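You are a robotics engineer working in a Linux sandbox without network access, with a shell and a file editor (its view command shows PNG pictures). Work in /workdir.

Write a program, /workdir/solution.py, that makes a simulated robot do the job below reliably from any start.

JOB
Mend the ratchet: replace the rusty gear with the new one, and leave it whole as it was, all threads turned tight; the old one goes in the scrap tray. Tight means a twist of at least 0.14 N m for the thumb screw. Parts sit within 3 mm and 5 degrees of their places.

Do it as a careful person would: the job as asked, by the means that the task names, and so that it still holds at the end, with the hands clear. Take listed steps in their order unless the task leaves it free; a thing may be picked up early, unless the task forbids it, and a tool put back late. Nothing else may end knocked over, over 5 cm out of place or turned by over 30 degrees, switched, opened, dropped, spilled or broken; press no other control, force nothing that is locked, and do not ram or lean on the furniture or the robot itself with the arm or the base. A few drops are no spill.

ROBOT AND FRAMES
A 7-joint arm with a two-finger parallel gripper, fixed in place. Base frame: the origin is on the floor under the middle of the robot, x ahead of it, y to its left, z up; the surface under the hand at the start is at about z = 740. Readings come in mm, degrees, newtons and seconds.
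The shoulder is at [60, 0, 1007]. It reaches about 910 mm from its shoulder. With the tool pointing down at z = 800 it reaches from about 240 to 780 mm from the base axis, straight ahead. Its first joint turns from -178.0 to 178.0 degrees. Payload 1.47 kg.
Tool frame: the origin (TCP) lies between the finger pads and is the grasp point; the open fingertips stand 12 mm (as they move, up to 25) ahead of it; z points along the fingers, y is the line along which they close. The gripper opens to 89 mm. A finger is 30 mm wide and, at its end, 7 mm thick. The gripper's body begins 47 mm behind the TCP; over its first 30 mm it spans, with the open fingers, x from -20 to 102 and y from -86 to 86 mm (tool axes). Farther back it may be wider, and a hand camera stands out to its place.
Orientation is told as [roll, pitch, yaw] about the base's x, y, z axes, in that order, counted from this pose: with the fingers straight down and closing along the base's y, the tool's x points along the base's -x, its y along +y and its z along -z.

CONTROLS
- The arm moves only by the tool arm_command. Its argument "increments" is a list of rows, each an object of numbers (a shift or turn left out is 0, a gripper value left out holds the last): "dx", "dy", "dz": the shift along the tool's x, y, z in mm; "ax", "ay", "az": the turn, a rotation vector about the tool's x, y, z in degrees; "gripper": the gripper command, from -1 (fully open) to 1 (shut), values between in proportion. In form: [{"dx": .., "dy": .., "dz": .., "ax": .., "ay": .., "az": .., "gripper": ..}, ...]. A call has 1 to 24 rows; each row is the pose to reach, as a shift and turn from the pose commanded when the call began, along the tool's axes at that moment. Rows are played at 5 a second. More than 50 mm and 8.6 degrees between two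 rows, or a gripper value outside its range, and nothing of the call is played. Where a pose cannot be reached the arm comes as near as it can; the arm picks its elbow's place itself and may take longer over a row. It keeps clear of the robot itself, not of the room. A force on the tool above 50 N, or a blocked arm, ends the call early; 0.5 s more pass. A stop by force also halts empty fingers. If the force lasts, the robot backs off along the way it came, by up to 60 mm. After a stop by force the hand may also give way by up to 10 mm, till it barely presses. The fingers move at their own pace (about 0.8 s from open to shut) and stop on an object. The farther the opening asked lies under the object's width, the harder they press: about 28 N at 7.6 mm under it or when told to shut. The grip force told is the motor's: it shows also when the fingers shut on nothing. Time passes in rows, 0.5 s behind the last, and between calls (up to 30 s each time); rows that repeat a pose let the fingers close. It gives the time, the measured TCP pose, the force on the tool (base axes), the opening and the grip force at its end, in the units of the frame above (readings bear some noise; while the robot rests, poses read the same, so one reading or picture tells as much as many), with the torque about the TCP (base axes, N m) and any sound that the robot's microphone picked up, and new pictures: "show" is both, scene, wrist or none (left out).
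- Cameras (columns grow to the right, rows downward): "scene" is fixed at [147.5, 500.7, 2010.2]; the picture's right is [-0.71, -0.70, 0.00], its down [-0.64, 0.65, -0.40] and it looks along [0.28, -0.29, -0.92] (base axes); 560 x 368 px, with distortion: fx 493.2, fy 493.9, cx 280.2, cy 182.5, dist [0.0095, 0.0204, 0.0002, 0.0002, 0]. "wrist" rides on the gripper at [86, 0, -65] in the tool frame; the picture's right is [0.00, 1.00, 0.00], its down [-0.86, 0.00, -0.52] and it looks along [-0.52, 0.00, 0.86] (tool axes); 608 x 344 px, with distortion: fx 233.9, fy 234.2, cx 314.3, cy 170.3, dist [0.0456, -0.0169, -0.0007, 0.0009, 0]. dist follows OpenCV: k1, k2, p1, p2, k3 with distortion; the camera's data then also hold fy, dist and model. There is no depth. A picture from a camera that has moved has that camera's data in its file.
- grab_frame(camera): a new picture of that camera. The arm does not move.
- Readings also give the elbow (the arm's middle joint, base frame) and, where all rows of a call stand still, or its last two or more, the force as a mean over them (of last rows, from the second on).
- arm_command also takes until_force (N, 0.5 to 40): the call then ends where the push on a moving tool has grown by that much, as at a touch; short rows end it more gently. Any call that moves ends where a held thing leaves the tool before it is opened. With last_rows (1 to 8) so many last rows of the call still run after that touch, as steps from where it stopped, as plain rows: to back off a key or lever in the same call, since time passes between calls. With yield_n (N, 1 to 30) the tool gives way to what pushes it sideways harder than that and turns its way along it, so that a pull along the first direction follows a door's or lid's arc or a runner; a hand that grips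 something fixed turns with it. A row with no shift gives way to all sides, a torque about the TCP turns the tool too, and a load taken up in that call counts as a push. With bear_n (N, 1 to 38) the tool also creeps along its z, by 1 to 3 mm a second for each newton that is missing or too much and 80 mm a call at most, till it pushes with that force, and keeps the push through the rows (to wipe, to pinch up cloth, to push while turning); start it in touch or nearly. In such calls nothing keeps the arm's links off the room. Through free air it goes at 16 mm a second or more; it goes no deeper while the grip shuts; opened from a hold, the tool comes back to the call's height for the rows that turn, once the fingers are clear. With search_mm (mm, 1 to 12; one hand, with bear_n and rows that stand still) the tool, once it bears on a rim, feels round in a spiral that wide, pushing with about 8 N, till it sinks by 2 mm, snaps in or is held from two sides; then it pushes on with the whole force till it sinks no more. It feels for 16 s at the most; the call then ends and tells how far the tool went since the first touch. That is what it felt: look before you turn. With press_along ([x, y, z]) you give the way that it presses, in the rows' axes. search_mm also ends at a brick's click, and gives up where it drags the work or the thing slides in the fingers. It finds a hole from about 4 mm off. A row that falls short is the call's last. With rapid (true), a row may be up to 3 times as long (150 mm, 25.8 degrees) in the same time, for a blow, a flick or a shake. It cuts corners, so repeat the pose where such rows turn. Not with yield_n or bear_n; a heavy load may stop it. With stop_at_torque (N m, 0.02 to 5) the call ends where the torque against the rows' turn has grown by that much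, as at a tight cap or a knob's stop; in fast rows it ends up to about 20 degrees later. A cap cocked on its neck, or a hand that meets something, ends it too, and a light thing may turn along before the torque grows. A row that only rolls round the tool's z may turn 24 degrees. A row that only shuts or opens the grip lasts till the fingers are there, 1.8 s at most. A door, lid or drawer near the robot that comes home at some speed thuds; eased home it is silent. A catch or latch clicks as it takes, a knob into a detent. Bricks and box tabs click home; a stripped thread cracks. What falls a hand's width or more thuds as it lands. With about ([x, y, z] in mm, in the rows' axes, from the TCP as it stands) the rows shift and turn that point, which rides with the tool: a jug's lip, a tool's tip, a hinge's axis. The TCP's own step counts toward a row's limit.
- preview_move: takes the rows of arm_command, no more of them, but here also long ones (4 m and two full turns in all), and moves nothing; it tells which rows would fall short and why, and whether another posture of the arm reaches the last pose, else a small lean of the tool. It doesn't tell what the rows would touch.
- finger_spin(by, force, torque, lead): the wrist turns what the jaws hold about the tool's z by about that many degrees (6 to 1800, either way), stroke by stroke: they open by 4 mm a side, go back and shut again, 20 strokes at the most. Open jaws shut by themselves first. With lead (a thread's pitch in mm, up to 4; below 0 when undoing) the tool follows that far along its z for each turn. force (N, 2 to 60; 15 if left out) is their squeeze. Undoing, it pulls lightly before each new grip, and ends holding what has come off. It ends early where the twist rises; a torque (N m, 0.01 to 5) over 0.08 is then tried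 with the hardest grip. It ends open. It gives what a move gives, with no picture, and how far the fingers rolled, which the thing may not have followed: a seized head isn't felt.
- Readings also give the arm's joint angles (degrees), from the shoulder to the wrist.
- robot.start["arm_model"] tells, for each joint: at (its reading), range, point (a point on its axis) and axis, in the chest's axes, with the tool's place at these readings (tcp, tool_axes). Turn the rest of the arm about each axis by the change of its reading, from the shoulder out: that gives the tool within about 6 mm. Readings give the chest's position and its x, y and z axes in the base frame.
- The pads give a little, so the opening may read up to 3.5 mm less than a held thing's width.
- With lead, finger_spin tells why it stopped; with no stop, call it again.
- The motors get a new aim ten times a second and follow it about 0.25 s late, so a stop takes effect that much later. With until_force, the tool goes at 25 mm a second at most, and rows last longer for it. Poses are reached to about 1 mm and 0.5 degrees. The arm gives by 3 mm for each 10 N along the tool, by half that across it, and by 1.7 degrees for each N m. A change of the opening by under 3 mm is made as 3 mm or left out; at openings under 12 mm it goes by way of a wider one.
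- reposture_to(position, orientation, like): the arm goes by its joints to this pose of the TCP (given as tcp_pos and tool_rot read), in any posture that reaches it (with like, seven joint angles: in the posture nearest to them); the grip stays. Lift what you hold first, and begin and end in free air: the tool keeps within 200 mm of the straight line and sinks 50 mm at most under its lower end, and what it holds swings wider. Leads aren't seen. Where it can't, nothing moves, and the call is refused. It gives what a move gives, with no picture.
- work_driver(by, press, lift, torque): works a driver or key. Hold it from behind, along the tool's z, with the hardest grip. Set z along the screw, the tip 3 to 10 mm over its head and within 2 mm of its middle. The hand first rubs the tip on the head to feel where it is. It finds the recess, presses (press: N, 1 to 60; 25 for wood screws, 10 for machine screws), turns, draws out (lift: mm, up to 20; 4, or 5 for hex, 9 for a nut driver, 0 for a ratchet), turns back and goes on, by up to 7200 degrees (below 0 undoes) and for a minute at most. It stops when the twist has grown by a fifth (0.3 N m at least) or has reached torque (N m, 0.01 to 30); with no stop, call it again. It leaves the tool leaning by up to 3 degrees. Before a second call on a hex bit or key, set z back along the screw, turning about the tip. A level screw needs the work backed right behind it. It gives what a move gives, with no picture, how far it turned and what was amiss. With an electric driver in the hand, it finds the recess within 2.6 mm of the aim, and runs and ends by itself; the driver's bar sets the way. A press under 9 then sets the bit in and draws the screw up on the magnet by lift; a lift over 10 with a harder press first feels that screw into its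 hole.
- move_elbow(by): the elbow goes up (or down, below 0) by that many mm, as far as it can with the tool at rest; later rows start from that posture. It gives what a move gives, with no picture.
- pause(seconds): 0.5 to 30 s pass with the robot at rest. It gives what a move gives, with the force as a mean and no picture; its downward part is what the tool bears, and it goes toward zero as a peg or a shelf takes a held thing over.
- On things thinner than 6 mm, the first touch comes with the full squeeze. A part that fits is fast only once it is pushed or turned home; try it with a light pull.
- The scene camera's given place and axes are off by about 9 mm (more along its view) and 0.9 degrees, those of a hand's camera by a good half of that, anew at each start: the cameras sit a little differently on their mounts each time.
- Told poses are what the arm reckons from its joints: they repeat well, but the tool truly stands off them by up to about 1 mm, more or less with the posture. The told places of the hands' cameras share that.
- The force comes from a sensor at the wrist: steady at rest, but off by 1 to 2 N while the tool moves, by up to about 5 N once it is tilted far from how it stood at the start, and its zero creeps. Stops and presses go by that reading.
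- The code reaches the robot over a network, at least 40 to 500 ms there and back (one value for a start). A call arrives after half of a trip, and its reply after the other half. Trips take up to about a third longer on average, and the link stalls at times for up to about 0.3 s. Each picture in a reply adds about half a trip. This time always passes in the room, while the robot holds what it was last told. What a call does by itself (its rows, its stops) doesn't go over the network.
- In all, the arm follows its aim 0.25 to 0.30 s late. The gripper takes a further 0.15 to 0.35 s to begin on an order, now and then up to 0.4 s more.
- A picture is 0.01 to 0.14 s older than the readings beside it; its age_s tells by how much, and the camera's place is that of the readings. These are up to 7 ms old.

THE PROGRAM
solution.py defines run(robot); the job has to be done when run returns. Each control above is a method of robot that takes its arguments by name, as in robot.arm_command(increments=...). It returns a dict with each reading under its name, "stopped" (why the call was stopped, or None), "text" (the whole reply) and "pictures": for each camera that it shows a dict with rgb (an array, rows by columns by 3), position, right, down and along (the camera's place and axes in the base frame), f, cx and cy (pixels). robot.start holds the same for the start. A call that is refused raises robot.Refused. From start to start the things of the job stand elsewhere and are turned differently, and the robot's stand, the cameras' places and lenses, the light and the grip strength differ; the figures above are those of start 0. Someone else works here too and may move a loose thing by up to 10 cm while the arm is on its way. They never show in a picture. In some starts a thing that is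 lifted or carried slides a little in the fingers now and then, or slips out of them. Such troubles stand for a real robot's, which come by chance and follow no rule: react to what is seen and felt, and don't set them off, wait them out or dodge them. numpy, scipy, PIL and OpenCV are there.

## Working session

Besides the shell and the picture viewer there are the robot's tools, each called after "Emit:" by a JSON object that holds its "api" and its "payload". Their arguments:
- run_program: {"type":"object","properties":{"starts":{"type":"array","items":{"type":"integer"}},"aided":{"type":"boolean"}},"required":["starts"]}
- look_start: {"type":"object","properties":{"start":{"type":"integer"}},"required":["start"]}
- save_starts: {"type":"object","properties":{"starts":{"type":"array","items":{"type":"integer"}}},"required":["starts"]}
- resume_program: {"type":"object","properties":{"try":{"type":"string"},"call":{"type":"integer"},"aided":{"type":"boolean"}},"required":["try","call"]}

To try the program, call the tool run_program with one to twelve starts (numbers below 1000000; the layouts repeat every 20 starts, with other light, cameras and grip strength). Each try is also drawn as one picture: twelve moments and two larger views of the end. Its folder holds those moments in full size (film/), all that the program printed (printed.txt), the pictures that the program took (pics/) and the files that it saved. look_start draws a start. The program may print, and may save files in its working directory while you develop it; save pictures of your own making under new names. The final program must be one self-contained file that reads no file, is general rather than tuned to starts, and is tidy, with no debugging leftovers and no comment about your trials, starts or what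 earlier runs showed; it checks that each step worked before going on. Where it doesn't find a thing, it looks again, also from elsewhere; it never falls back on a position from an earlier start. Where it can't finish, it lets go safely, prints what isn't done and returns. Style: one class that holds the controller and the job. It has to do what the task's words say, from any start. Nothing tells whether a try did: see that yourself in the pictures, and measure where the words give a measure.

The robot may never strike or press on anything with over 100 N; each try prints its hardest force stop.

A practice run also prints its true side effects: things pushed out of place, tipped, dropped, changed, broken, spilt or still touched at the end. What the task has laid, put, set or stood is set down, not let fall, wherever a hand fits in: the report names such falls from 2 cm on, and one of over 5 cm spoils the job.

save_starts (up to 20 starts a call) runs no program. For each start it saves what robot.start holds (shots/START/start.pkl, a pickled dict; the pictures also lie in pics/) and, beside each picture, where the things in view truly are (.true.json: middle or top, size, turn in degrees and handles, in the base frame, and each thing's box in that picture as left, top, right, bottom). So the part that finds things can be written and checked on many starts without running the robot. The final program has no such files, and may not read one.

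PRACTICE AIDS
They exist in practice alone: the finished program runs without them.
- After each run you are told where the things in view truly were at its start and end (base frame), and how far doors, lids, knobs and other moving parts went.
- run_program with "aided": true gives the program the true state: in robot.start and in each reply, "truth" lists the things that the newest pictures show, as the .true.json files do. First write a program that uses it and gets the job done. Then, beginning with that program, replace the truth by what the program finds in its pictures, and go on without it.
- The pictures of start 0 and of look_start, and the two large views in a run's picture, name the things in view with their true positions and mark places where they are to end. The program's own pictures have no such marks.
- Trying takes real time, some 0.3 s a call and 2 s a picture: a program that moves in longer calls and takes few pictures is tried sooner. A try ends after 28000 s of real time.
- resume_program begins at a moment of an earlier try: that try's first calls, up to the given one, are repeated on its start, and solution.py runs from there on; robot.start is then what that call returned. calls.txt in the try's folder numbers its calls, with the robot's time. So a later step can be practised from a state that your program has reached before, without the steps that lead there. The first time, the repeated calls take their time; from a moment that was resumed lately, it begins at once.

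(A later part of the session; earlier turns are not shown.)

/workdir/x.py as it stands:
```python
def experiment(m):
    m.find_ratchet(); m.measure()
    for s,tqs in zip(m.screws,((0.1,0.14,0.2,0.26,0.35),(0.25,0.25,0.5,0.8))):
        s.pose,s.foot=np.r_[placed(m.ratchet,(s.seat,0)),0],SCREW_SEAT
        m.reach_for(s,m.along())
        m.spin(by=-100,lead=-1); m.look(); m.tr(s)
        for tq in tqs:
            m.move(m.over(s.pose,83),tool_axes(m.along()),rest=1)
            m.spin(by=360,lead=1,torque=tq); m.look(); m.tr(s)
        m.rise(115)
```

```bash
cd /workdir && ls && cat b.sh && cat p1_head.py
```

```text
b.sh
cam.py
dev.py
e1.py
e2.py
e3.py
e4.py
e5.py
fit.py
g1.py
g2.py
g3.py
lg.sh
lib.py
log.txt
mont.py
mounts.pkl
mounts2.pkl
old_p1.py
old_p2.py
p1_head.py
p2_ctrl.py
p3_job.py
pics
runs
shots
solution.py
start0
t1.py
t2.py
t3.py
t4.py
t5.py
t6.py
t7.py
t8.py
t9.py
v
x.py
cat p1_head.py p2_ctrl.py p3_job.py dev.py x.py > solution.py; python3 -c "import solution"; date
"""Mends the ratchet: the rusty gear goes in the scrap tray, the new one takes its place.

Lengths are in mm and angles in degrees. A pose on the bench is (x, y, turn). The ratchet's
own frame has its origin on the gear's axis and its x along the handle.
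"""
from types import SimpleNamespace

import cv2
import numpy as np
from scipy.optimize import least_squares
from scipy.spatial.transform import Rotation

# The hand.
FULL_OPENING = 88.8
TIP_REACH = ((0, 21, 29, 40, 60, 88.8), (24.4, 25.2, 25.1, 24.2, 21.1, 12.4))  # by opening
FINGERS_DOWN = np.diag([-1.0, 1.0, -1.0])
HAND = np.diag([1.0, -1.0, -1.0])  # the hand's axes in the tool's: x toward the camera, z up
SHOULDER, ARM_LENGTH, WRIST_OUT, WRIST_UP = np.array([60.0, 0, 1007]), 635.0, 76.0, 247.0
MOUNT_SPREAD = np.array([8, 8, 12, 1, 1, 1.0])  # how far the hand camera may sit off its place

# The parts. Heights count from the bench, or from the part's foot where it can be moved.
BENCH_Z = 740.0
BODY_TOP, POCKET_FLOOR = 38.0, 19.0
SCREW_PLACES = (52.0, -42.0)
SCREW_LENGTH, SCREW_HEAD, SCREW_SEAT, PITCH = 40.0, 21.0, 31.0, 1.0
PLATE, BOSS_TOP, BOSS = 5.0, 14.6, 39.0
WHEEL_TOP, GEAR_TOP, DRIVE = 18.0, 55.0, 19.0
HOLDER_AT, HOLDER_TOP, HOLDER_HOLES = (195.0, -115.0), 20.0, (30.0, -30.0)
TRAY_FLOOR = 4.0
THREAD, THREAD_START = 12.0, 37.0  # a screw's thread length; its foot's height as the thread takes
CLEAR = 80.0  # a carried part's foot passes over everything at this height

# Rough colours, for the sketches that the parts are searched by.
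BENCH, WOOD, DARK_WOOD = (118, 90, 68), (158, 122, 74), (100, 76, 46)
RED, DARK_RED, BRASS, DARK_BRASS = (175, 55, 52), (115, 32, 30), (205, 170, 70), (105, 70, 15)
STEEL, DARK_STEEL, BLACKENED = (205, 203, 200), (85, 70, 55), (84, 82, 86)
RUST, DARK_RUST, HOLE = (125, 75, 55), (65, 40, 30), (30, 22, 15)


# ---------------------------------------------------------------- geometry

def wrap(angle, period=360.0):
    return (angle + period / 2) % period - period / 2


def turned(angle):
    c, s = np.cos(np.radians(angle)), np.sin(np.radians(angle))
    return np.array([[c, -s], [s, c]])


def placed(pose, points):
    """Where points given in a part's own frame lie on the bench."""
    return np.asarray(points, float) @ turned(pose[2]).T + pose[:2]


def within(pose, points):
    """Points on the bench, in a part's own frame."""
    return (np.asarray(points, float) - pose[:2]) @ turned(pose[2])


def bearing(vector):
    return np.degrees(np.arctan2(vector[1], vector[0]))


def tool_axes(yaw, lean=(0, 0, 0)):
    """The tool pointing down at this yaw, then leant by a rotation vector in the base's axes."""
    return rotation(lean) @ rotation((0, 0, yaw)) @ FINGERS_DOWN


def yaw_and_lean(axes):
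    yaw = bearing(-axes[:, 0])
    return yaw, Rotation.from_matrix(axes @ tool_axes(yaw).T).as_rotvec(degrees=True)


def rotation(vector):
    return Rotation.from_rotvec(vector, degrees=True).as_matrix()


def tip_reach(opening):
    return float(np.interp(opening, *TIP_REACH))


def overreach(place):
    """How much too far off a point is for the tool pointing down; below 0 if within reach."""
    out = np.hypot(*(place - SHOULDER)[:2]) - WRIST_OUT
    return np.hypot(out, place[2] + WRIST_UP - SHOULDER[2]) - ARM_LENGTH


def disc(x, y, radius, count=24):
    a = np.arange(count) * 2 * np.pi / count
    return np.c_[x + radius * np.cos(a), y + radius * np.sin(a)]


def box(x0, x1, y0, y1):
    return np.array([[x0, y0], [x1, y0], [x1, y1], [x0, y1]], float)


def hull(*shapes):
    points = np.vstack(shapes)
    return points[cv2.convexHull(points.astype(np.float32), returnPoints=False).ravel()]


def rim(shape, height, count, contrast=0):
    """Points along an anticlockwise outline: rows of x, y, height, outward normal and contrast.

    The contrast is 1 where the inside is the brighter, -1 where it is the darker, else 0.
    """
    ring = np.vstack([shape, shape[:1]])
    sides = np.diff(ring, axis=0)
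    lengths = np.linalg.norm(sides, axis=1)
    ends = np.r_[0, np.cumsum(lengths)]
    along = (np.arange(count) + 0.5) / count * ends[-1]
    side = np.searchsorted(ends, along) - 1
    way = sides[side] / lengths[side, None]
    points = ring[side] + way * (along - ends[side])[:, None]
    return np.c_[points, np.full(count, height), way[:, 1], -way[:, 0], np.full(count, contrast)]


def facing(edges, least):
    """The part of a rim that faces along x, where the hand camera is."""
    return edges[edges[:, 3] > least]


def placed_rim(edges, pose, foot):
    return np.c_[placed(pose, edges[:, :2]), edges[:, 2] + foot,
                 edges[:, 3:5] @ turned(pose[2]).T, edges[:, 5]]


def raised(sketch, by):
    return [(shape, low + by, high + by, side, top) for shape, low, high, side, top in sketch]


# ---------------------------------------------------------------- models of the parts
# A sketch is a list of prisms (outline, bottom, top, side colour, top colour), drawn in order.

PLATE_SHAPE = hull(disc(-42, 0, 11.1, 72), disc(0, 0, 32.9, 72), disc(52, 0, 15.6, 72))

COVER_SKETCH = [(PLATE_SHAPE, 0, PLATE, HOLE, BLACKENED),
                (disc(0, 0, BOSS / 2), PLATE, BOSS_TOP, HOLE, BLACKENED),
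                (disc(0, 0, 14.8), BOSS_TOP, BOSS_TOP, DARK_STEEL, DARK_STEEL)]
HEAD_SKETCH = ([(box(-75, 110, -50, 50), 0, 12, DARK_WOOD, WOOD),
                (PLATE_SHAPE, 12, BODY_TOP, DARK_WOOD, DARK_WOOD)]
               + raised(COVER_SKETCH, BODY_TOP)
               + [(box(-9.5, 9.5, -9.5, 9.5), 53, 73, DARK_RUST, RUST)]
               + [(disc(x, 0, 10), 59, 71, DARK_BRASS, BRASS) for x in SCREW_PLACES])
RATCHET_SKETCH = ([(box(-75, 415, -50, 50), 0, 12, DARK_WOOD, WOOD),
                   (box(65, 280, -11, 11), 25, 25, BLACKENED, BLACKENED),
                   (box(65, 280, -5, 5), 32, 32, STEEL, STEEL),
                   (box(280, 398, -13, 13), 26, 30, DARK_RED, RED)] + HEAD_SKETCH[1:])
HOLDER_SKETCH = ([(box(-50, 50, -16, 16), 0, HOLDER_TOP, DARK_WOOD, WOOD),
                  (disc(0, 0, 3.5), HOLDER_TOP, HOLDER_TOP, STEEL, STEEL)]
                 + [(disc(x, 0, 3.8), HOLDER_TOP, HOLDER_TOP, HOLE, HOLE) for x in HOLDER_HOLES])
GEAR_SKETCH = [(disc(0, 0, 21), 0, WHEEL_TOP, DARK_STEEL, STEEL),
               (disc(0, 0, 13.5), WHEEL_TOP, 34, DARK_STEEL, STEEL),
               (box(-9.5, 9.5, -9.5, 9.5), 34, 53, DARK_STEEL, DARK_STEEL),
               (box(-8, 8, -8, 8), GEAR_TOP, GEAR_TOP, STEEL, STEEL)]
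OLD_GEAR_SKETCH = [prism[:3] + (DARK_RUST, RUST) for prism in GEAR_SKETCH]
SCREW_SKETCH = [(disc(0, 0, 6), 12, 28, DARK_BRASS, DARK_BRASS), (disc(0, 0, 10), 28, 40, DARK_BRASS, BRASS)]
TRAY_SKETCH = [(box(-70, 70, -55, 55), 0, 25, DARK_RED, DARK_RED),
               (box(-60, 60, -45, 45), 12, 12, RED, RED)]

HOLDER_EDGES = np.vstack([rim(box(-49.8, 49.8, -15.9, 15.9), HOLDER_TOP, 80, 1)]
                         + [rim(disc(x, 0, 3.85), HOLDER_TOP, 12, -1) for x in HOLDER_HOLES])
COVER_EDGES = np.vstack([rim(PLATE_SHAPE, PLATE, 110), rim(disc(0, 0, 19.45, 72), BOSS_TOP, 30),
                         rim(disc(0, 0, 14.8, 72), BOSS_TOP, 30)])
HEAD_EDGES = np.vstack([placed_rim(COVER_EDGES, (0, 0, 0), BODY_TOP)]
                       + [rim(disc(x, 0, 9.6, 60), SCREW_SEAT + SCREW_LENGTH, 30)
                          for x in SCREW_PLACES])
LOOSE_COVER_EDGES = np.vstack([COVER_EDGES] + [rim(disc(x, 0, 3.75), PLATE, 16) for x in SCREW_PLACES])
BODY_EDGES = np.vstack([rim(PLATE_SHAPE, BODY_TOP, 110, 1), rim(disc(0, 0, 22.75, 72), BODY_TOP, 40)]
                       + [rim(disc(x, 0, 3.4), BODY_TOP, 14, -1) for x in SCREW_PLACES])
GEAR_EDGES = np.vstack([rim(disc(0, 0, 21.5, 72), WHEEL_TOP, 60, 1),
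                        rim(box(-7.55, 7.55, -7.55, 7.55), GEAR_TOP, 40, 1)])
OLD_GEAR_EDGES = GEAR_EDGES * [1, 1, 1, 1, 1, 0]
SCREW_EDGES = rim(disc(0, 0, 9.6, 60), SCREW_LENGTH, 40)
HELD_SCREW_EDGES = np.vstack([SCREW_EDGES, facing(rim(disc(0, 0, 10.1, 60), 28.2, 40), 0.45),
                              facing(rim(disc(0, 0, 6.1, 60), 12, 30), 0.1),
                              facing(rim(disc(0, 0, 2.7, 60), 0, 24), 0.1)])
HELD_GEAR_EDGES = np.vstack([facing(rim(disc(0, 0, 21.3, 72), z, 60), 0.3) for z in (0, WHEEL_TOP)]
                            + [rim(box(-7.55, 7.55, -7.55, 7.55), GEAR_TOP, 40)])

# For each loose part: its models, the turn after which it looks the same, the width at which
# it is gripped, and how far above its foot the tool stands then.
SCREW = dict(sketch=SCREW_SKETCH, edges=SCREW_EDGES, held_edges=HELD_SCREW_EDGES,
             period=1, width=21.0, hold=50.0)
COVER = dict(sketch=COVER_SKETCH, edges=LOOSE_COVER_EDGES, held_edges=LOOSE_COVER_EDGES,
             period=360, width=40.0, hold=30.5)
NEW_GEAR = dict(sketch=GEAR_SKETCH, edges=GEAR_EDGES, held_edges=HELD_GEAR_EDGES,
                period=90, width=19.0, hold=61.0)
OLD_GEAR = dict(NEW_GEAR, sketch=OLD_GEAR_SKETCH, edges=OLD_GEAR_EDGES)


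# ---------------------------------------------------------------- pictures

def make_view(picture):
    """A picture with its camera's told place; `free` marks the pixels that show the bench."""
    left, _, right = np.linalg.svd(np.array([picture[k] for k in ("right", "down", "along")]).T)
    rgb = np.ascontiguousarray(picture["rgb"], np.uint8)
    view = SimpleNamespace(
        rgb=rgb, smooth=cv2.GaussianBlur(rgb.astype(np.float32), (0, 0), 0.7),
        free=np.ones(rgb.shape[:2], np.uint8),
        told_place=np.array(picture["position"], float), told_axes=left @ right,
        focal=np.array([picture["f"], picture.get("fy", picture["f"])]),
        centre=np.array([picture["cx"], picture["cy"]]),
        lens=np.array(picture.get("dist", np.zeros(5)), float))
    return mounted(view, np.zeros(6))


def mounted(view, mount):
    """Corrects the view's camera by a shift and a turn in its own axes."""
    view.place = view.told_place + view.told_axes @ mount[:3]
    view.axes = view.told_axes @ rotation(mount[3:])
    return view


def seen_from(view, place, axes):
    """The view with its camera given in another frame."""
    return SimpleNamespace(**{**vars(view), "place": (view.place - place) @ axes,
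                              "axes": axes.T @ view.axes})


def hide_fingers(view, tcp, axes, opening):
    """Marks the pixels that the hand's own fingers cover."""
    view.free[:] = 1
    near, tip = opening / 2 - 1.5, tip_reach(opening) + 1.5
    for side in (-1, 1):
        corners = [(x, side * y, z) for x in (-17, 17)
                   for y, z in ((near, tip), (near + 11, tip), (near, -25), (near + 30, -25))]
        pixels = project(view, tcp + np.array(corners) @ axes.T)
        cv2.fillConvexPoly(view.free, np.round(hull(pixels)).astype(np.int32), 0)
    view.free[int(project(view, tcp + axes @ (17, 0, -22))[1]):] = 0
    return view


def hide_white(view, size):
    """Marks wide white areas, such as the arm and the leaflet, as not showing the bench."""
    lab = cv2.cvtColor(view.smooth.astype(np.uint8), cv2.COLOR_RGB2LAB).astype(float)
    white = (np.hypot(lab[..., 1] - 128, lab[..., 2] - 128) < 0.09 * lab[..., 0]) & (lab[..., 0] > 110)
    white = cv2.morphologyEx(white.astype(np.uint8), cv2.MORPH_OPEN, np.ones((size, size), np.uint8))
    view.free[cv2.dilate(white, np.ones((5, 5), np.uint8)) > 0] = 0
    return view


def project(view, points):
    """Pixels of points in the base frame; far outside the picture for those out of view."""
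    local = (np.asarray(points, float) - view.place) @ view.axes
    depth = np.maximum(local[..., 2], 1.0)
    x, y = local[..., 0] / depth, local[..., 1] / depth
    square = x * x + y * y
    k1, k2, p1, p2, k3 = view.lens
    r = np.minimum(square, 2.6)
    gain = 1 + r * (k1 + r * (k2 + r * k3))
    bent = np.stack([x * gain + 2 * p1 * x * y + p2 * (square + 2 * x * x),
                     y * gain + 2 * p2 * x * y + p1 * (square + 2 * y * y)], -1)
    return np.where(local[..., 2:] > 1, np.clip(bent, -9, 9), 9) * view.focal + view.centre


def at_height(points, z):
    points = np.asarray(points, float)
    return np.concatenate([points, np.full(points.shape[:-1] + (1,), z)], -1)


def sample(image, pixels, how=cv2.INTER_LINEAR):
    pixels = pixels.astype(np.float32)
    return cv2.remap(image, pixels[..., 0], pixels[..., 1], how)


def plan_view(view, pose, low, high, grain, z):
    """The picture laid flat on the level z, over a rectangle in a pose's frame, and what is seen."""
    grid = np.stack(np.meshgrid(*(np.arange(a, b, grain) + grain / 2 for a, b in zip(low, high))), -1)
    pixels = project(view, at_height(placed(pose, grid), z))
    return sample(view.rgb, pixels), sample(view.free, pixels, cv2.INTER_NEAREST) > 0


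def shades(rgb):
    """Lightness and two colour channels, weighed so that shadows count for less."""
    return cv2.cvtColor(rgb, cv2.COLOR_RGB2LAB).astype(np.float32) * np.float32([0.4, 1, 1])


def draw_sketch(sketch, eye, level, grain, margin):
    """The sketch as seen from an eye in its own frame, laid flat on a level, and its corner."""
    def flat(shape, height):
        return eye[:2] + (shape - eye[:2]) * (eye[2] - level) / (eye[2] - height)

    faces = []
    for shape, low, high, side, top in sketch:
        faces += [(hull(flat(shape, low), flat(shape, high)), side), (flat(shape, high), top)]
    points = np.vstack([face for face, _ in faces])
    corner = points.min(0) - margin
    size = np.ceil((points.max(0) + margin - corner) / grain).astype(int)
    image = np.full((size[1] * 3, size[0] * 3, 3), BENCH, np.uint8)
    for face, colour in faces:
        cv2.fillPoly(image, [np.round((face - corner) / grain * 3 - 0.5).astype(np.int32)], colour)
    image = cv2.resize(image, tuple(size), interpolation=cv2.INTER_AREA)
    return cv2.GaussianBlur(image, (0, 0), 0.8), corner


def match(view, sketch, foot, centre, half, grain, turns):
    """The best likeness to the sketch within `half` of a place, and the pose that has it."""
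    level = np.median([prism[2] for prism in sketch])
    best = (-1.0, np.r_[centre[:2], 0.0])
    for turn in turns:
        frame = np.r_[centre[:2], turn]
        eye = np.r_[within(frame, view.place[:2]), view.place[2] - foot]
        drawing, corner = draw_sketch(sketch, eye, level, grain, 4 + 3 * grain)
        far = corner + np.array(drawing.shape[1::-1]) * grain
        image, seen = plan_view(view, frame, corner - half, far + half, grain, foot + level)
        if seen.sum() < drawing.size / 8:
            continue
        image[~seen] = np.median(image[seen], axis=0)
        scores = cv2.matchTemplate(shades(image), shades(drawing), cv2.TM_CCOEFF_NORMED)
        _, score, _, where = cv2.minMaxLoc(scores)
        if score > best[0]:
            best = (score, np.r_[placed(frame, np.array(where) * grain - half), turn])
    return best


def search(view, sketch, foot, centre, half, grain, turns, tile):
    """Matches tile by tile over a wide square; gives (likeness, pose) pairs, the best first."""
    steps = np.arange(-half + tile, half + tile, 2 * tile)
    tiles = [centre[:2] + np.array([x, y]) for x in steps for y in steps]
    found = [match(view, sketch, foot, at, 1.15 * tile, grain, turns) for at in tiles]
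    return sorted(found, key=lambda pair: -pair[0])


def find_edges(view, edges, reach):
    """For each model point the nearby edge in the picture: pixel, normal, in view, found."""
    points, normals, contrast = edges[:, :3], at_height(edges[:, 3:5], 0), edges[:, 5]
    pixels = project(view, points)
    along = project(view, points + 0.3 * np.cross([0, 0, 1], normals)) - pixels
    along /= np.linalg.norm(along, axis=1, keepdims=True) + 1e-9
    across = np.c_[-along[:, 1], along[:, 0]]
    across *= np.sign(((project(view, points + 0.3 * normals) - pixels) * across).sum(1))[:, None]
    steps = np.arange(-reach - 1, reach + 1.01, 0.5)
    lines = pixels[:, None] + steps[:, None] * across[:, None]
    visible = sample(view.free, lines, cv2.INTER_NEAREST).all(1)
    profile = sum(sample(view.smooth, lines + k * along[:, None], cv2.INTER_CUBIC)
                  for k in (-1, 0, 1)) / 3
    change = profile[:, 2:] - profile[:, :-2]
    strength = np.linalg.norm(change, axis=2)
    steps = steps[1:-1]
    peak = np.zeros(strength.shape, bool)
    peak[:, 1:-1] = (strength[:, 1:-1] >= strength[:, 2:]) & (strength[:, 1:-1] >= strength[:, :-2])
    peak &= contrast[:, None] * change.sum(2) <= 0
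    merit = strength * peak * np.exp(-0.5 * (steps / reach) ** 2)
    best = np.clip(merit.argmax(1), 1, len(steps) - 2)
    before, top, after = (strength[np.arange(len(best)), best + k] for k in (-1, 0, 1))
    fine = np.clip(0.25 * (before - after) / np.minimum(before - 2 * top + after, -1e-6), -0.5, 0.5)
    found = visible & (merit.max(1) > 4)
    return pixels + (steps[best] + fine)[:, None] * across, across, visible, found


def fit_edges(scene, guess, spread, reaches=(5, 3, 2)):
    """Adjusts unknowns till the models lie on the pictures' edges.

    scene(unknowns) gives (view, edges) pairs. Returns the unknowns and, for each pair, the
    share of the model's visible points that have an edge within a pixel.
    """
    unknowns, stiffness = np.array(guess, float), 1 / np.square(spread)
    for reach in reaches:
        marks = [find_edges(view, edges, reach) for view, edges in scene(unknowns)]

        def gaps(x):
            return [((project(view, edges[:, :3]) - pixels) * across).sum(1)[found]
                    for (view, edges), (pixels, across, _, found) in zip(scene(x), marks)]

        gap = np.concatenate(gaps(unknowns))
        slopes = np.array([np.concatenate(gaps(unknowns + nudge)) - gap
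                           for nudge in 0.01 * np.eye(len(guess))]) / 0.01
        step = np.zeros(len(guess))
        for tolerance in np.geomspace(reach, reach / 4, 8):
            weighed = slopes / (1 + ((gap + step @ slopes) / tolerance) ** 2)
            step = -np.linalg.solve(weighed @ slopes.T + np.diag(stiffness),
                                    weighed @ gap + stiffness * (unknowns - guess))
        unknowns = unknowns + step
    shares = [(np.abs(gap) < 1).sum() / max(visible.sum(), len(visible) / 3)
              for gap, (_, _, visible, _) in zip(gaps(unknowns), marks)]
    return unknowns, shares


def fit_pose(views, edges, foot, guess):
    """The pose of one part that stands on a known level, and how well its edges agree."""
    pose, shares = fit_edges(lambda x: [(view, placed_rim(edges, x, foot)) for view in views],
                             guess, np.full(3, 8.0), (5, 4, 3, 2))
    return pose, float(np.mean(shares))
```

```bash
cd /workdir && cat p2_ctrl.py
```

```text
# ---------------------------------------------------------------- the robot and its job

class RatchetMender:
    def __init__(self, robot):
        self.robot = robot
        self.mount = np.zeros(6)
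        self.bench = BENCH_Z
        self.ratchet = self.holder = self.tray = None
        self.screws = [SimpleNamespace(name=f"the {end} thumb screw", seat=seat, hole=hole, **SCREW)
                       for end, seat, hole in zip(("inner", "outer"), SCREW_PLACES, HOLDER_HOLES)]
        self.cover = SimpleNamespace(name="the cover", **COVER)
        self.old_gear = SimpleNamespace(name="the rusty gear", **OLD_GEAR)
        self.new_gear = SimpleNamespace(name="the new gear", pose=None, foot=0.0, **NEW_GEAR)
        self.part = None  # what the hand holds
        self.held = self.seen = np.zeros(6)  # its foot and tilt in the hand: as reckoned, as pictured
        self.read(robot.start)
        view = make_view(robot.start["pictures"]["wrist"])
        self.eye_place = (view.told_place - self.tcp) @ self.axes
        self.eye_axes = self.axes.T @ view.told_axes

    # ------------------------------------------------------------ moving

    def read(self, reply):
        """Takes in a reply. The aim, the pose last commanded, is only known through readings."""
        self.now = reply
        self.tcp = self.aim = np.array(reply["tcp_pos"], float)
        self.axes = self.aim_axes = self.goal_axes = (
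            Rotation.from_euler("xyz", reply["tool_rot"], degrees=True).as_matrix() @ FINGERS_DOWN)
        self.opening = reply["gripper_width"]
        return reply

    @property
    def yaw(self):
        return yaw_and_lean(self.goal_axes)[0]

    @property
    def height(self):
        return self.tcp[2] - self.bench

    def wrist_after(self, swing, place):
        """The last joint's angle after a swing in yaw and a move to a place."""
        return self.now["joint angles"][6] - swing + wrap(bearing(place) - bearing(self.tcp))

    def move(self, place, axes=None, opening=None, step=35, rest=0, **stops):
        """Moves in a straight line, turning the way the wrist allows. True if stopped on the way."""
        start, axes = self.aim, self.goal_axes if axes is None else axes
        (yaw0, lean0), (yaw, lean) = yaw_and_lean(self.aim_axes), yaw_and_lean(axes)
        swing = wrap(yaw - yaw0)
        if abs(swing) > 10:
            swing = min((swing - 360, swing, swing + 360), key=lambda s: abs(self.wrist_after(s, place)))
        count = int(max(np.linalg.norm(place - start) / step,
                        np.hypot(swing, np.linalg.norm(lean - lean0)) / 8)) + 1
        poses = [(start + f * (place - start), tool_axes(yaw0 + f * swing, lean0 + f * (lean - lean0)))
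                 for f in np.r_[np.arange(1, count + 1) / count, np.ones(rest)]]
        stopped = any(self.play(poses[first:first + 20], opening, **stops)
                      for first in range(0, len(poses), 20))
        if not stopped or np.linalg.norm(axes - self.axes) < 0.05:
            self.goal_axes = axes
        return stopped

    def play(self, poses, opening=None, **stops):
        """Sends poses as one call. True if it was stopped; raises if the arm fell short."""
        rows = []
        for place, axes in poses:
            shift = self.aim_axes.T @ (place - self.aim)
            turn = Rotation.from_matrix(self.aim_axes.T @ axes).as_rotvec(degrees=True)
            rows.append(dict(zip(("dx", "dy", "dz", "ax", "ay", "az"), map(float, np.r_[shift, turn]))))
            if opening is not None:
                rows[-1]["gripper"] = float(np.clip(1 - 2 * opening / FULL_OPENING, -1, 1))
        reply = self.read(self.robot.arm_command(increments=rows, **stops))
        if reply["stopped"] or "bear_n" in stops:
            return bool(reply["stopped"])
        place, axes = poses[-1]
        turn_left = Rotation.from_matrix(axes @ self.axes.T).as_rotvec(degrees=True)
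        if np.linalg.norm(place - self.tcp) > 6 or np.linalg.norm(turn_left) > 3:
            raise RuntimeError("the arm can't reach a pose that the job needs")
        self.aim, self.aim_axes = (place + self.tcp) / 2, rotation(turn_left / 2) @ self.axes
        self.goal_axes = axes
        return False

    def settle(self, place, axes=None, **options):
        """Moves, then corrects till the readings agree with the goal. True if stopped on the way."""
        axes = self.goal_axes if axes is None else axes
        for _ in range(4):
            if self.move(place, axes, rest=1, **options):
                return True
            askew = np.degrees(Rotation.from_matrix(axes @ self.axes.T).magnitude())
            if np.linalg.norm(self.tcp[:2] - place[:2]) < 0.4 and askew < 0.35:
                break
        return False

    def grip(self, opening):
        """Moves only the fingers, and waits for them."""
        axes = self.goal_axes
        self.play([(self.aim, self.aim_axes)], opening)
        self.goal_axes = axes

    def over(self, place, height):
        """The point at a height above the bench, over a place."""
        return np.r_[place[:2], self.bench + height]

    def rise(self, height, **options):
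        """Goes straight up, if the tool is lower than this above the bench."""
        return self.height < height - 2 and self.move(self.over(self.aim, height), **options)

    def travel(self, place, height, yaw, opening=None):
        """Goes with an empty hand to a point, staying above everything on the bench on the way."""
        clear = max(height, 115)
        self.rise(min(clear, 180))
        self.move(self.over(place, clear), tool_axes(yaw), opening, rest=int(clear == height))
        if height < clear:
            self.move(self.over(place, height), rest=1)

    def along(self, quarter=1):
        """The yaw that puts the camera on the handle's side (1), behind (2) or on the head's (3)."""
        return self.ratchet[2] + 90 + 90 * quarter

    # ------------------------------------------------------------ looking

    def picture(self):
        return self.robot.grab_frame(camera="wrist")["pictures"]["wrist"]

    def look(self):
        """A picture from the hand. Its camera's place also tells where the tool has come to rest."""
        view = mounted(make_view(self.picture()), self.mount)
        self.axes = view.told_axes @ self.eye_axes.T
        self.tcp = view.told_place - self.axes @ self.eye_place
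        return hide_fingers(view, self.tcp, self.axes, self.opening)

    def look_at(self, place, height, yaw, back=0.0):
        """A picture from over a place, with the fingers `back` mm past it so the camera is nearer."""
        place = self.over(place[:2] + turned(yaw) @ (back, 0), height)
        while overreach(place) > 0:
            place[:2] *= 0.99
        self.travel(place, height, yaw, FULL_OPENING)
        return self.look()

    def stand_over(self, direction, yaw):
        """Takes up the elbow-up posture, high over the near side of the bench."""
        place = self.over(turned(direction) @ (430, 0), 310)
        self.rise(260)
        like = [direction, -10, 0, 115, 0, 75, wrap(180 - yaw + direction)]
        try:
            self.read(self.robot.reposture_to(position=list(place), orientation=[0, 0, wrap(yaw)],
                                              like=like))
        except self.robot.Refused:
            self.move(place, tool_axes(yaw))
        self.grip(FULL_OPENING)

    def ratchet_in(self, views):
        """The ratchet's rough pose in the clearest of some pictures, or None."""
        found = []
        for view in views:
            hide_white(view, 15)
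            rough = search(view, RATCHET_SKETCH, self.bench, np.array([400.0, 0]), 750, 6,
                           np.arange(0, 360, 5), 250)
            found += [match(view, RATCHET_SKETCH, self.bench, pose, 24, 3, pose[2] + np.arange(-4, 5))
                      for _, pose in rough[:5]]
        score, pose = max(found, key=lambda pair: pair[0])
        return pose if score > 0.5 else None

    def find_ratchet(self):
        pictures = self.robot.start["pictures"]
        self.ratchet = self.ratchet_in([make_view(pictures["scene"]), hide_fingers(
            make_view(pictures["wrist"]), self.tcp, self.axes, self.opening)])
        for direction in (0, -40, 40, -80, 80):
            if self.ratchet is None:
                self.stand_over(direction, direction + 15)
                scene = make_view(self.robot.grab_frame(camera="scene")["pictures"]["scene"])
                self.ratchet = self.ratchet_in([scene, self.look()])
        if self.ratchet is None:
            raise RuntimeError("the ratchet is nowhere in sight")
        self.stand_over(bearing(placed(self.ratchet, (60, 0))), self.along())
        view = self.look_at(placed(self.ratchet, (190, -70)), 290, self.along())
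        score, self.ratchet = match(view, HEAD_SKETCH, self.bench, self.ratchet, 60, 2,
                                    self.ratchet[2] + np.arange(-6, 7, 2))
        sure, self.holder = match(view, HOLDER_SKETCH, self.bench, placed(self.ratchet, HOLDER_AT),
                                  70, 2, self.ratchet[2] + np.arange(-8, 9, 2))
        self.say('find', score, sure, self.ratchet, self.holder)
        if min(score, sure) < 0.4:
            raise RuntimeError("the ratchet's head and the screw holder can't be made out")

    def measure(self):
        """Finds the holder, the ratchet and the hand camera's true mount from views all round."""
        holder_views, head_views = [], []
        for quarter, shift, height in ((1, (-20, 25), 100), (2, (45, -20), 100), (3, (20, 25), 100)):
            holder_views.append(self.look_at(placed(self.holder, shift), height, self.along(quarter)))
        for quarter, shift, height in ((3, (45, -25), 135), (2, (-10, -15), 120), (1, (-25, -25), 135)):
            head_views.append(self.look_at(placed(self.ratchet, shift), height, self.along(quarter)))
        parts = ((holder_views, HOLDER_SKETCH, HOLDER_EDGES, slice(0, 3)),
                 (head_views, HEAD_SKETCH, HEAD_EDGES, slice(3, 6)))
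        guess = np.r_[self.holder, self.ratchet, self.mount]
        spread = np.r_[np.full(6, 20.0), MOUNT_SPREAD]
        marks = []
        for views, sketch, edges, part in parts:
            for view in views:
                score, pose = match(view, sketch, self.bench, guess[part], 36, 1.2,
                                    guess[part][2] + np.arange(-8, 9, 2))
                self.say('  match', score, pose)
                if score > 0.4:
                    points = placed_rim(edges[::10], pose, self.bench)[:, :3]
                    marks.append((view, edges[::10], part, project(view, points)))

        def misfit(x):
            return np.concatenate([(x - guess) / spread] + [
                (project(mounted(view, x[6:]), placed_rim(edges, x[part], self.bench)[:, :3])
                 - pixels).ravel() / 10 for view, edges, part, pixels in marks])

        def scene(x):
            return [(mounted(view, x[6:]), placed_rim(edges, x[part], self.bench))
                    for views, _, edges, part in parts for view in views]

        rough = least_squares(misfit, guess, loss="soft_l1").x
        x, shares = fit_edges(scene, rough, spread, (10, 7, 5, 3, 2))
        self.say('measure', rough, x, np.array(shares))
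        if np.median(shares) < 0.6:
            raise RuntimeError("the views of the ratchet don't agree")
        self.holder, self.ratchet, self.mount = x[:3], x[3:6], x[6:]
        self.feel_bench()
        x, _ = fit_edges(scene, np.r_[x[:6], self.mount], spread)
        self.holder, self.ratchet, self.mount = x[:3], x[3:6], x[6:]
        self.say('measured', x, self.bench)

    def feel_bench(self):
        """Touches the holder's top. Views from above can't tell its height from the camera's."""
        place, level = placed(self.holder, (30, 0)), HOLDER_TOP + tip_reach(0)
        self.travel(place, level + 22, self.along(), opening=0)
        if not self.move(self.over(place, level - 20), step=2.5, until_force=3):
            raise RuntimeError("the holder isn't where it was seen")
        higher = self.tcp[2] - level - self.bench
        self.bench += higher
        self.move(self.over(place, level + 20))
        self.mount[:3] += higher * self.look().told_axes[2]
```

```bash
cd /workdir && cat p3_job.py && cat dev.py && cat x.py && cat lg.sh && cat mont.py
```

```text
    # ------------------------------------------------------------ finding loose things

    def lookouts(self):
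        """Pictures from high up that between them cover the bench round the ratchet."""
        for place in ((-20, -60), (-170, -70), (150, -130), (300, -130)):
            yield self.look_at(placed(self.ratchet, place), 300, self.along())

    def spot(self, part, place):
        """Looks closely for a part near a place, and notes its pose. True if it is there."""
        view = self.look_at(place, 115, self.along(), back=15)
        foot = self.bench + part.foot
        score, pose = match(view, part.sketch, foot, place, 70, 2, np.arange(0, part.period, 10))
        _, pose = match(view, part.sketch, foot, pose, 6, 1, pose[2] + np.arange(-6, 7, 3))
        pose, share = fit_pose([view], part.edges, foot, pose)
        self.say('spot', part.name, score, pose, share); self.tr(part)
        if score < 0.45 or share < 0.6:
            return False
        part.pose = pose
        return True

    def locate(self, part):
        """Finds a part on the bench: where it was last seen, else by looking all round."""
        part.foot = 0.0
        if part.pose is not None and self.spot(part, part.pose):
            return
        for view in self.lookouts():
            found = search(view, part.sketch, self.bench, placed(self.ratchet, (40, -70)), 360, 2.5,
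                           np.arange(0, part.period, 20), 45)
            self.say('locate', part.name, [(round(s, 2), within(self.ratchet, p[:2]).round()) for s, p in found[:3]])
            for score, pose in found[:2]:
                if score > 0.55 and self.spot(part, pose):
                    return
        raise RuntimeError(f"{part.name} can't be found")

    def tray_in(self, view, centre, half):
        score, pose = search(view, TRAY_SKETCH, self.bench, centre, half, 4, np.arange(0, 180, 10), 90)[0]
        self.say('tray', score, pose)
        return pose if score > 0.5 else None

    def locate_tray(self):
        for view in self.lookouts():
            self.tray = self.tray_in(view, placed(self.ratchet, (-100, -60)), 360)
            if self.tray is not None:
                return
        raise RuntimeError("the scrap tray can't be found")

    # ------------------------------------------------------------ handling a part

    def in_hand(self, part, guesses):
        """The part's foot and tilt in the hand's axes as a picture shows them, and how surely."""
        view, hand = self.look(), self.axes @ HAND

        def scene(x):
            return [(seen_from(view, self.tcp + hand @ x[:3], hand @ rotation(x[3:])), part.held_edges)]

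        spread = np.array([3, 1.5, 3, 0.5, 4, 0.1 if part.period == 1 else 3])
        best = (guesses[0], 0.0)
        for guess in guesses:
            pose, (share,) = fit_edges(scene, guess, spread, (6, 4, 3, 2))
            if share > best[1]:
                best = (pose, share)
            if share > 0.8:
                break
        self.say('in hand', part.name, best[0], best[1]); self.tr(part)
        return best

    def reckon_hold(self, part):
        """The part's foot and tilt in the hand's axes, going by where both stand."""
        hand = self.axes @ HAND
        turn = self.yaw + 180 + wrap(part.pose[2] - self.yaw - 180, part.period)
        tilt = Rotation.from_matrix(hand.T @ rotation((0, 0, turn))).as_rotvec(degrees=True)
        return np.r_[(self.over(part.pose, part.foot) - self.tcp) @ hand, tilt]

    def reach_for(self, part, yaw):
        """Puts the open fingers round a part, and makes sure that it is between them."""
        self.travel(part.pose, part.foot + part.hold + 36, yaw, part.width + 17)
        if self.settle(self.over(part.pose, part.foot + part.hold), until_force=6):
            raise RuntimeError(f"the fingers met something on the way to {part.name}")
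        self.held = self.reckon_hold(part)
        self.seen, share = self.in_hand(part, [self.held])
        if share < 0.45 or np.linalg.norm((self.seen - self.held)[:2]) > 3:
            raise RuntimeError(f"{part.name} isn't where it was seen")

    def take(self, part, yaw):
        self.reach_for(part, yaw)
        self.grip(0)
        self.part = part
        self.held[1] = self.seen[1] = 0
        self.check_grip()

    def check_grip(self):
        if abs(self.opening - self.part.width) > 4:
            raise RuntimeError(f"{self.part.name} isn't in the fingers")

    def check_hold(self):
        """Looks whether the held part has slid, and allows for it if so."""
        self.check_grip()
        guesses = [self.seen + (-tilt * self.part.hold / 90, 0, -slide, 0, tilt, 0)
                   for slide in (0, 4, 8) for tilt in (0, -8, 8, -16, 16)]
        seen, share = self.in_hand(self.part, guesses)
        slid = np.abs(seen - self.seen) > (1.2, 9, 1.5, 9, 2, 9)
        if share > 0.55 and (self.part is self.cover or slid.any()):
            self.held = seen if self.part is self.cover else self.held + seen - self.seen
            self.seen = seen

    def pose_for(self, place, height, yaw):
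        """The tool's place and axes that stand the held part upright with its foot at a point."""
        hand = tool_axes(yaw) @ HAND @ rotation(self.held[3:]).T
        return self.over(place, height) - hand @ self.held[:3], hand @ HAND

    @property
    def foot(self):
        """The held part's foot: its place on the bench and its height."""
        return self.tcp + self.axes @ HAND @ self.held[:3] - (0, 0, self.bench)

    def lift(self):
        """Draws the held part straight up till it clears everything."""
        up = np.array([0, 0, 1.0])
        if self.move(self.aim + 25 * up, step=5, until_force=12):
            self.check_grip()
            raise RuntimeError(f"{self.part.name} doesn't come free")
        self.move(self.aim + (CLEAR - self.foot[2]) * up, step=15)
        self.check_grip()

    def carry(self, place, yaw, height=CLEAR):
        """Takes the held part to a place and, if that is lower, down to a height."""
        for level in dict.fromkeys((CLEAR, height)):
            stopped = self.move(*self.pose_for(place, level, yaw), step=25, rest=1)
            self.check_hold()
            if stopped:
                raise RuntimeError(f"{self.part.name} met something on the way")

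    def lower(self, place, yaw, height):
        """Lowers the held part gently till it touches; gives how far it is then above a height."""
        self.move(*self.pose_for(place, height - 6, yaw), step=2, until_force=4)
        self.check_grip()
        self.say('lowered', self.foot, height); self.tr(self.part)
        return self.foot[2] - height

    def insert(self, place, yaw, rim_height, seat):
        """Puts the held part into a hole, feeling for it if it lands on the rim."""
        self.carry(place, yaw, rim_height + 8)
        for reach in (2, 4, 0):
            self.settle(*self.pose_for(place, rim_height + 3, yaw), until_force=4)
            if self.lower(place, yaw, seat) < 2.5:
                return
            if reach:
                self.play([(self.aim, self.aim_axes)] * 3, bear_n=8, search_mm=reach)
                self.check_hold()
                self.say('searched', self.foot); self.tr(self.part)
                if self.foot[2] < seat + 2.5:
                    return
        raise RuntimeError(f"{self.part.name} doesn't go in")

    def release(self, foot):
        """Lets go of the part where it stands, and leaves it straight up."""
        part, self.part = self.part, None
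        part.pose, part.foot = np.r_[self.foot[:2], self.yaw + 180 + self.held[5]], foot
        self.grip(part.width + 17)
        self.rise(115)

    # ------------------------------------------------------------ the steps of the job

    def spin(self, **options):
        return self.read(self.robot.finger_spin(force=15, **options))["stopped"] or ""

    def unscrew(self, screw):
        screw.pose, screw.foot = np.r_[placed(self.ratchet, (screw.seat, 0)), 0], SCREW_SEAT
        self.reach_for(screw, self.along())
        bias = self.seen - self.held
        for _ in range(5):
            self.spin(by=-1800, lead=-PITCH)
            if abs(self.opening - screw.width) < 4:
                break
            self.settle(self.over(screw.pose, SCREW_SEAT + screw.hold), tool_axes(self.yaw))
        else:
            raise RuntimeError(f"{screw.name} doesn't come out")
        self.part = screw
        self.seen, _ = self.in_hand(screw, [np.array([0, 0, z - screw.hold, 0, 0, 0]) for z in (2, -2, 6)])
        self.held = self.seen - bias
        self.lift()

    def park(self, screw):
        self.insert(placed(self.holder, (screw.hole, 0)), self.yaw, HOLDER_TOP, HOLDER_TOP - THREAD)
        self.release(HOLDER_TOP - THREAD)

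    def take_cover_off(self):
        self.cover.pose, self.cover.foot = self.ratchet, BODY_TOP
        self.take(self.cover, self.along())
        self.lift()
        place = placed(self.ratchet, (310, -130))
        self.carry(place, self.along(), 30)
        self.lower(place, self.along(), 0)
        self.release(0)

    def scrap_old_gear(self):
        self.locate_tray()
        self.old_gear.pose, self.old_gear.foot = self.ratchet, POCKET_FLOOR
        self.take(self.old_gear, self.along())
        self.lift()
        self.carry(self.tray, self.along(), 35)
        self.lower(self.tray, self.along(), TRAY_FLOOR)
        self.release(TRAY_FLOOR)

    def see_body(self):
        """Measures the open ratchet anew, as it has some play in its cradle."""
        view = self.look_at(self.ratchet, 105, self.along(), back=15)
        pose, share = fit_pose([view], BODY_EDGES, self.bench, self.ratchet)
        self.say('body', pose, share)
        if share < 0.6:
            raise RuntimeError("the ratchet's open head can't be made out")
        self.ratchet = pose
        return view

    def fit_new_gear(self):
        self.see_body()
        gear = self.new_gear
        self.locate(gear)
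        aside = -45 if within(self.ratchet, gear.pose[:2])[1] > 0 else 0  # keeps off the leaflet
        self.take(gear, self.along() + aside + wrap(gear.pose[2] - self.along() - aside, 90))
        self.lift()
        self.insert(self.ratchet, self.along(), BODY_TOP, POCKET_FLOOR)
        self.release(POCKET_FLOOR)

    def fit_cover(self):
        self.see_body()
        self.locate(self.cover)
        self.take(self.cover, self.cover.pose[2] + 180)
        self.lift()
        self.carry(self.ratchet, self.along())
        self.settle(*self.pose_for(self.ratchet, CLEAR - 2, self.along()))
        self.move(*self.pose_for(self.ratchet, BODY_TOP + 4, self.along()), step=3, until_force=4)
        self.settle(*self.pose_for(self.ratchet, BODY_TOP + 3, self.along()), until_force=4)
        self.lower(self.ratchet, self.along(), BODY_TOP)
        self.release(BODY_TOP)
        self.spot(self.cover, self.ratchet)
        self.say('cover off by', within(self.ratchet, placed(self.cover.pose, [(x, 0) for x in SCREW_PLACES])).ravel())

    def fit_screw(self, screw):
        if not self.spot(screw, screw.pose):
            raise RuntimeError(f"{screw.name} isn't in the holder")
        self.take(screw, self.along())
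        self.lift()
        self.insert(placed(self.ratchet, (screw.seat, 0)), self.along(), BODY_TOP + PLATE, THREAD_START)

import pickle, time
np.set_printoptions(precision=2, suppress=True, linewidth=220)
LOG = open('log.txt', 'w')
class Spy:
    def __init__(s, robot):
        s.r = robot; s.start = robot.start; s.Refused = robot.Refused; s.n = 0; s.truth = {}
    def __getattr__(s, name):
        f = getattr(s.r, name)
        def call(**k):
            t0 = time.time(); r = f(**k); s.n += 1
            if r.get('truth'):
                seen = {}
                for t in r['truth']:
                    if 'centre' in t: seen.setdefault(t['name'], []).append((t['centre'], t.get('yaw'), t.get('tilt')))
                s.truth.update(seen)
            if 'tcp_pos' in r:
                a = {x: y for x, y in k.items() if x not in ('increments', 'position', 'orientation', 'like')}
                extra = [l for l in r['text'].split('\n') if not l.startswith(('time_s', 'tcp_pos', 'tool_rot', 'wrist_', 'gripper_', 'joint', 'elbow', 'chest', 'mean force'))]
                extra = [l.replace('the force on the tool changed by as much as was asked', 'TOUCH').replace("; the commanded pose now lies on the row's line, as far along as the tool got", '') for l in extra]
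                print(f"    #{s.n} {name} {len(k.get('increments', []))} {a} t{r['time_s']} {r['tcp_pos']} {r['tool_rot']} F{r['wrist_force']} T{r['wrist_torque'][2]} w{r['gripper_width']}/{r['gripper_force']} j{r['joint angles'][2]},{r['joint angles'][6]} ({time.time()-t0:.0f}s)", *extra, file=LOG, flush=True)
            return r
        return call
class Dev(RatchetMender):
    shots = []
    def say(self, *a):
        print(f"[{self.robot.n}]", *[round(x, 2) if isinstance(x, float) else x for x in a], file=LOG, flush=True)
    def tr(self, *names):
        for n in names:
            if not isinstance(n, str): n = {'the cover': 'cover plate', 'the rusty gear': 'rusty gear', 'the new gear': 'new gear'}.get(n.name, 'thumb screw')
            if self.robot.truth: self.say('   TRUTH', n, self.robot.truth.get(n))
    def picture(self):
        r = self.robot.grab_frame(camera="wrist"); d = dict(r['pictures']['wrist'])
        d.update(name=f"{self.robot.n} {self.label}", w=self.opening, mount=self.mount.copy(), bench=self.bench, truth=r.get('truth'), ratchet=self.ratchet, held=self.held)
        self.shots.append(d)
        return d
    def look(self, name=''):
        import sys
        self.label = name or ' '.join(sys._getframe(k).f_code.co_name for k in (1, 2))
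        v = super().look(); self.shots[-1].update(tcp=self.tcp, axes=self.axes)
        return v
    def state(self):
        r = lambda v: np.round(v, 3).tolist() if isinstance(v, (np.ndarray, np.floating)) else v
        st = {k: r(getattr(self, k)) for k in ('mount', 'bench', 'ratchet', 'holder', 'tray', 'held', 'seen')}
        st['parts'] = [(r(getattr(p, 'pose', None)), r(getattr(p, 'foot', 0))) for p in self.parts()]
        st['part'] = [i for i, p in enumerate(self.parts()) if p is self.part]
        self.say('STATE', st)
    def load(self, run, call):
        lines = [l for l in open(f'/workdir/runs/{run}/log.txt') if l.startswith(f'[{call}] STATE')]
        self.restore(eval(lines[0].split('STATE')[1]))
    def parts(self): return self.screws + [self.cover, self.old_gear, self.new_gear]
    def restore(self, d):
        A = lambda v: np.array(v) if isinstance(v, list) else v
        for k, v in d.items():
            if k == 'parts':
                for p, (pose, foot) in zip(self.parts(), v): p.pose, p.foot = A(pose), foot
            elif k == 'part': self.part = self.parts()[v[0]] if v else None
            else: setattr(self, k, A(v))
def run(robot):
    m = Dev(Spy(robot))
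    try:
        experiment(m)
    except Exception as e:
        import traceback; traceback.print_exc(file=LOG); print('FAILED', repr(e))
    finally:
        m.state(); pickle.dump(m.shots, open('shots.pkl', 'wb')); LOG.flush()
def experiment(m):
    m.find_ratchet(); m.measure()
    for s,tqs in zip(m.screws,((0.1,0.14,0.2,0.26,0.35),(0.25,0.25,0.5,0.8))):
        s.pose,s.foot=np.r_[placed(m.ratchet,(s.seat,0)),0],SCREW_SEAT
        m.reach_for(s,m.along())
        m.spin(by=-100,lead=-1); m.look(); m.tr(s)
        for tq in tqs:
            m.move(m.over(s.pose,83),tool_axes(m.along()),rest=1)
            m.spin(by=360,lead=1,torque=tq); m.look(); m.tr(s)
        m.rise(115)
grep -v '^    #[0-9]* arm_command [0-9]* {} .*s)$' runs/$1/log.txt | cut -c1-${2:-220}
import sys,pickle,cv2,numpy as np
def mont(ims,cols,out,sc=1):
    ims=[cv2.resize(i,None,fx=sc,fy=sc,interpolation=cv2.INTER_CUBIC) if sc!=1 else i for i in ims]
    h=max(i.shape[0] for i in ims); w=max(i.shape[1] for i in ims)
    rows=(len(ims)+cols-1)//cols
    M=np.zeros((rows*h,cols*w,3),np.uint8)
    for k,i in enumerate(ims): M[k//cols*h:k//cols*h+i.shape[0],k%cols*w:k%cols*w+i.shape[1]]=i
    cv2.imwrite(out,M[...,::-1])
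if __name__=='__main__':
    S=pickle.load(open(sys.argv[1]+'/shots.pkl','rb'))
    idx=[int(i) for i in sys.argv[2].split(',')] if sys.argv[2]!='all' else range(len(S))
    ims=[]
    for i in idx:
        im=np.ascontiguousarray(S[i]['rgb']).copy(); cv2.putText(im,f"{i} {S[i]['name']}",(4,12),0,0.4,(255,255,0),1); ims.append(im)
    mont(ims,int(sys.argv[3]),'v/m.png',float(sys.argv[4]))
```

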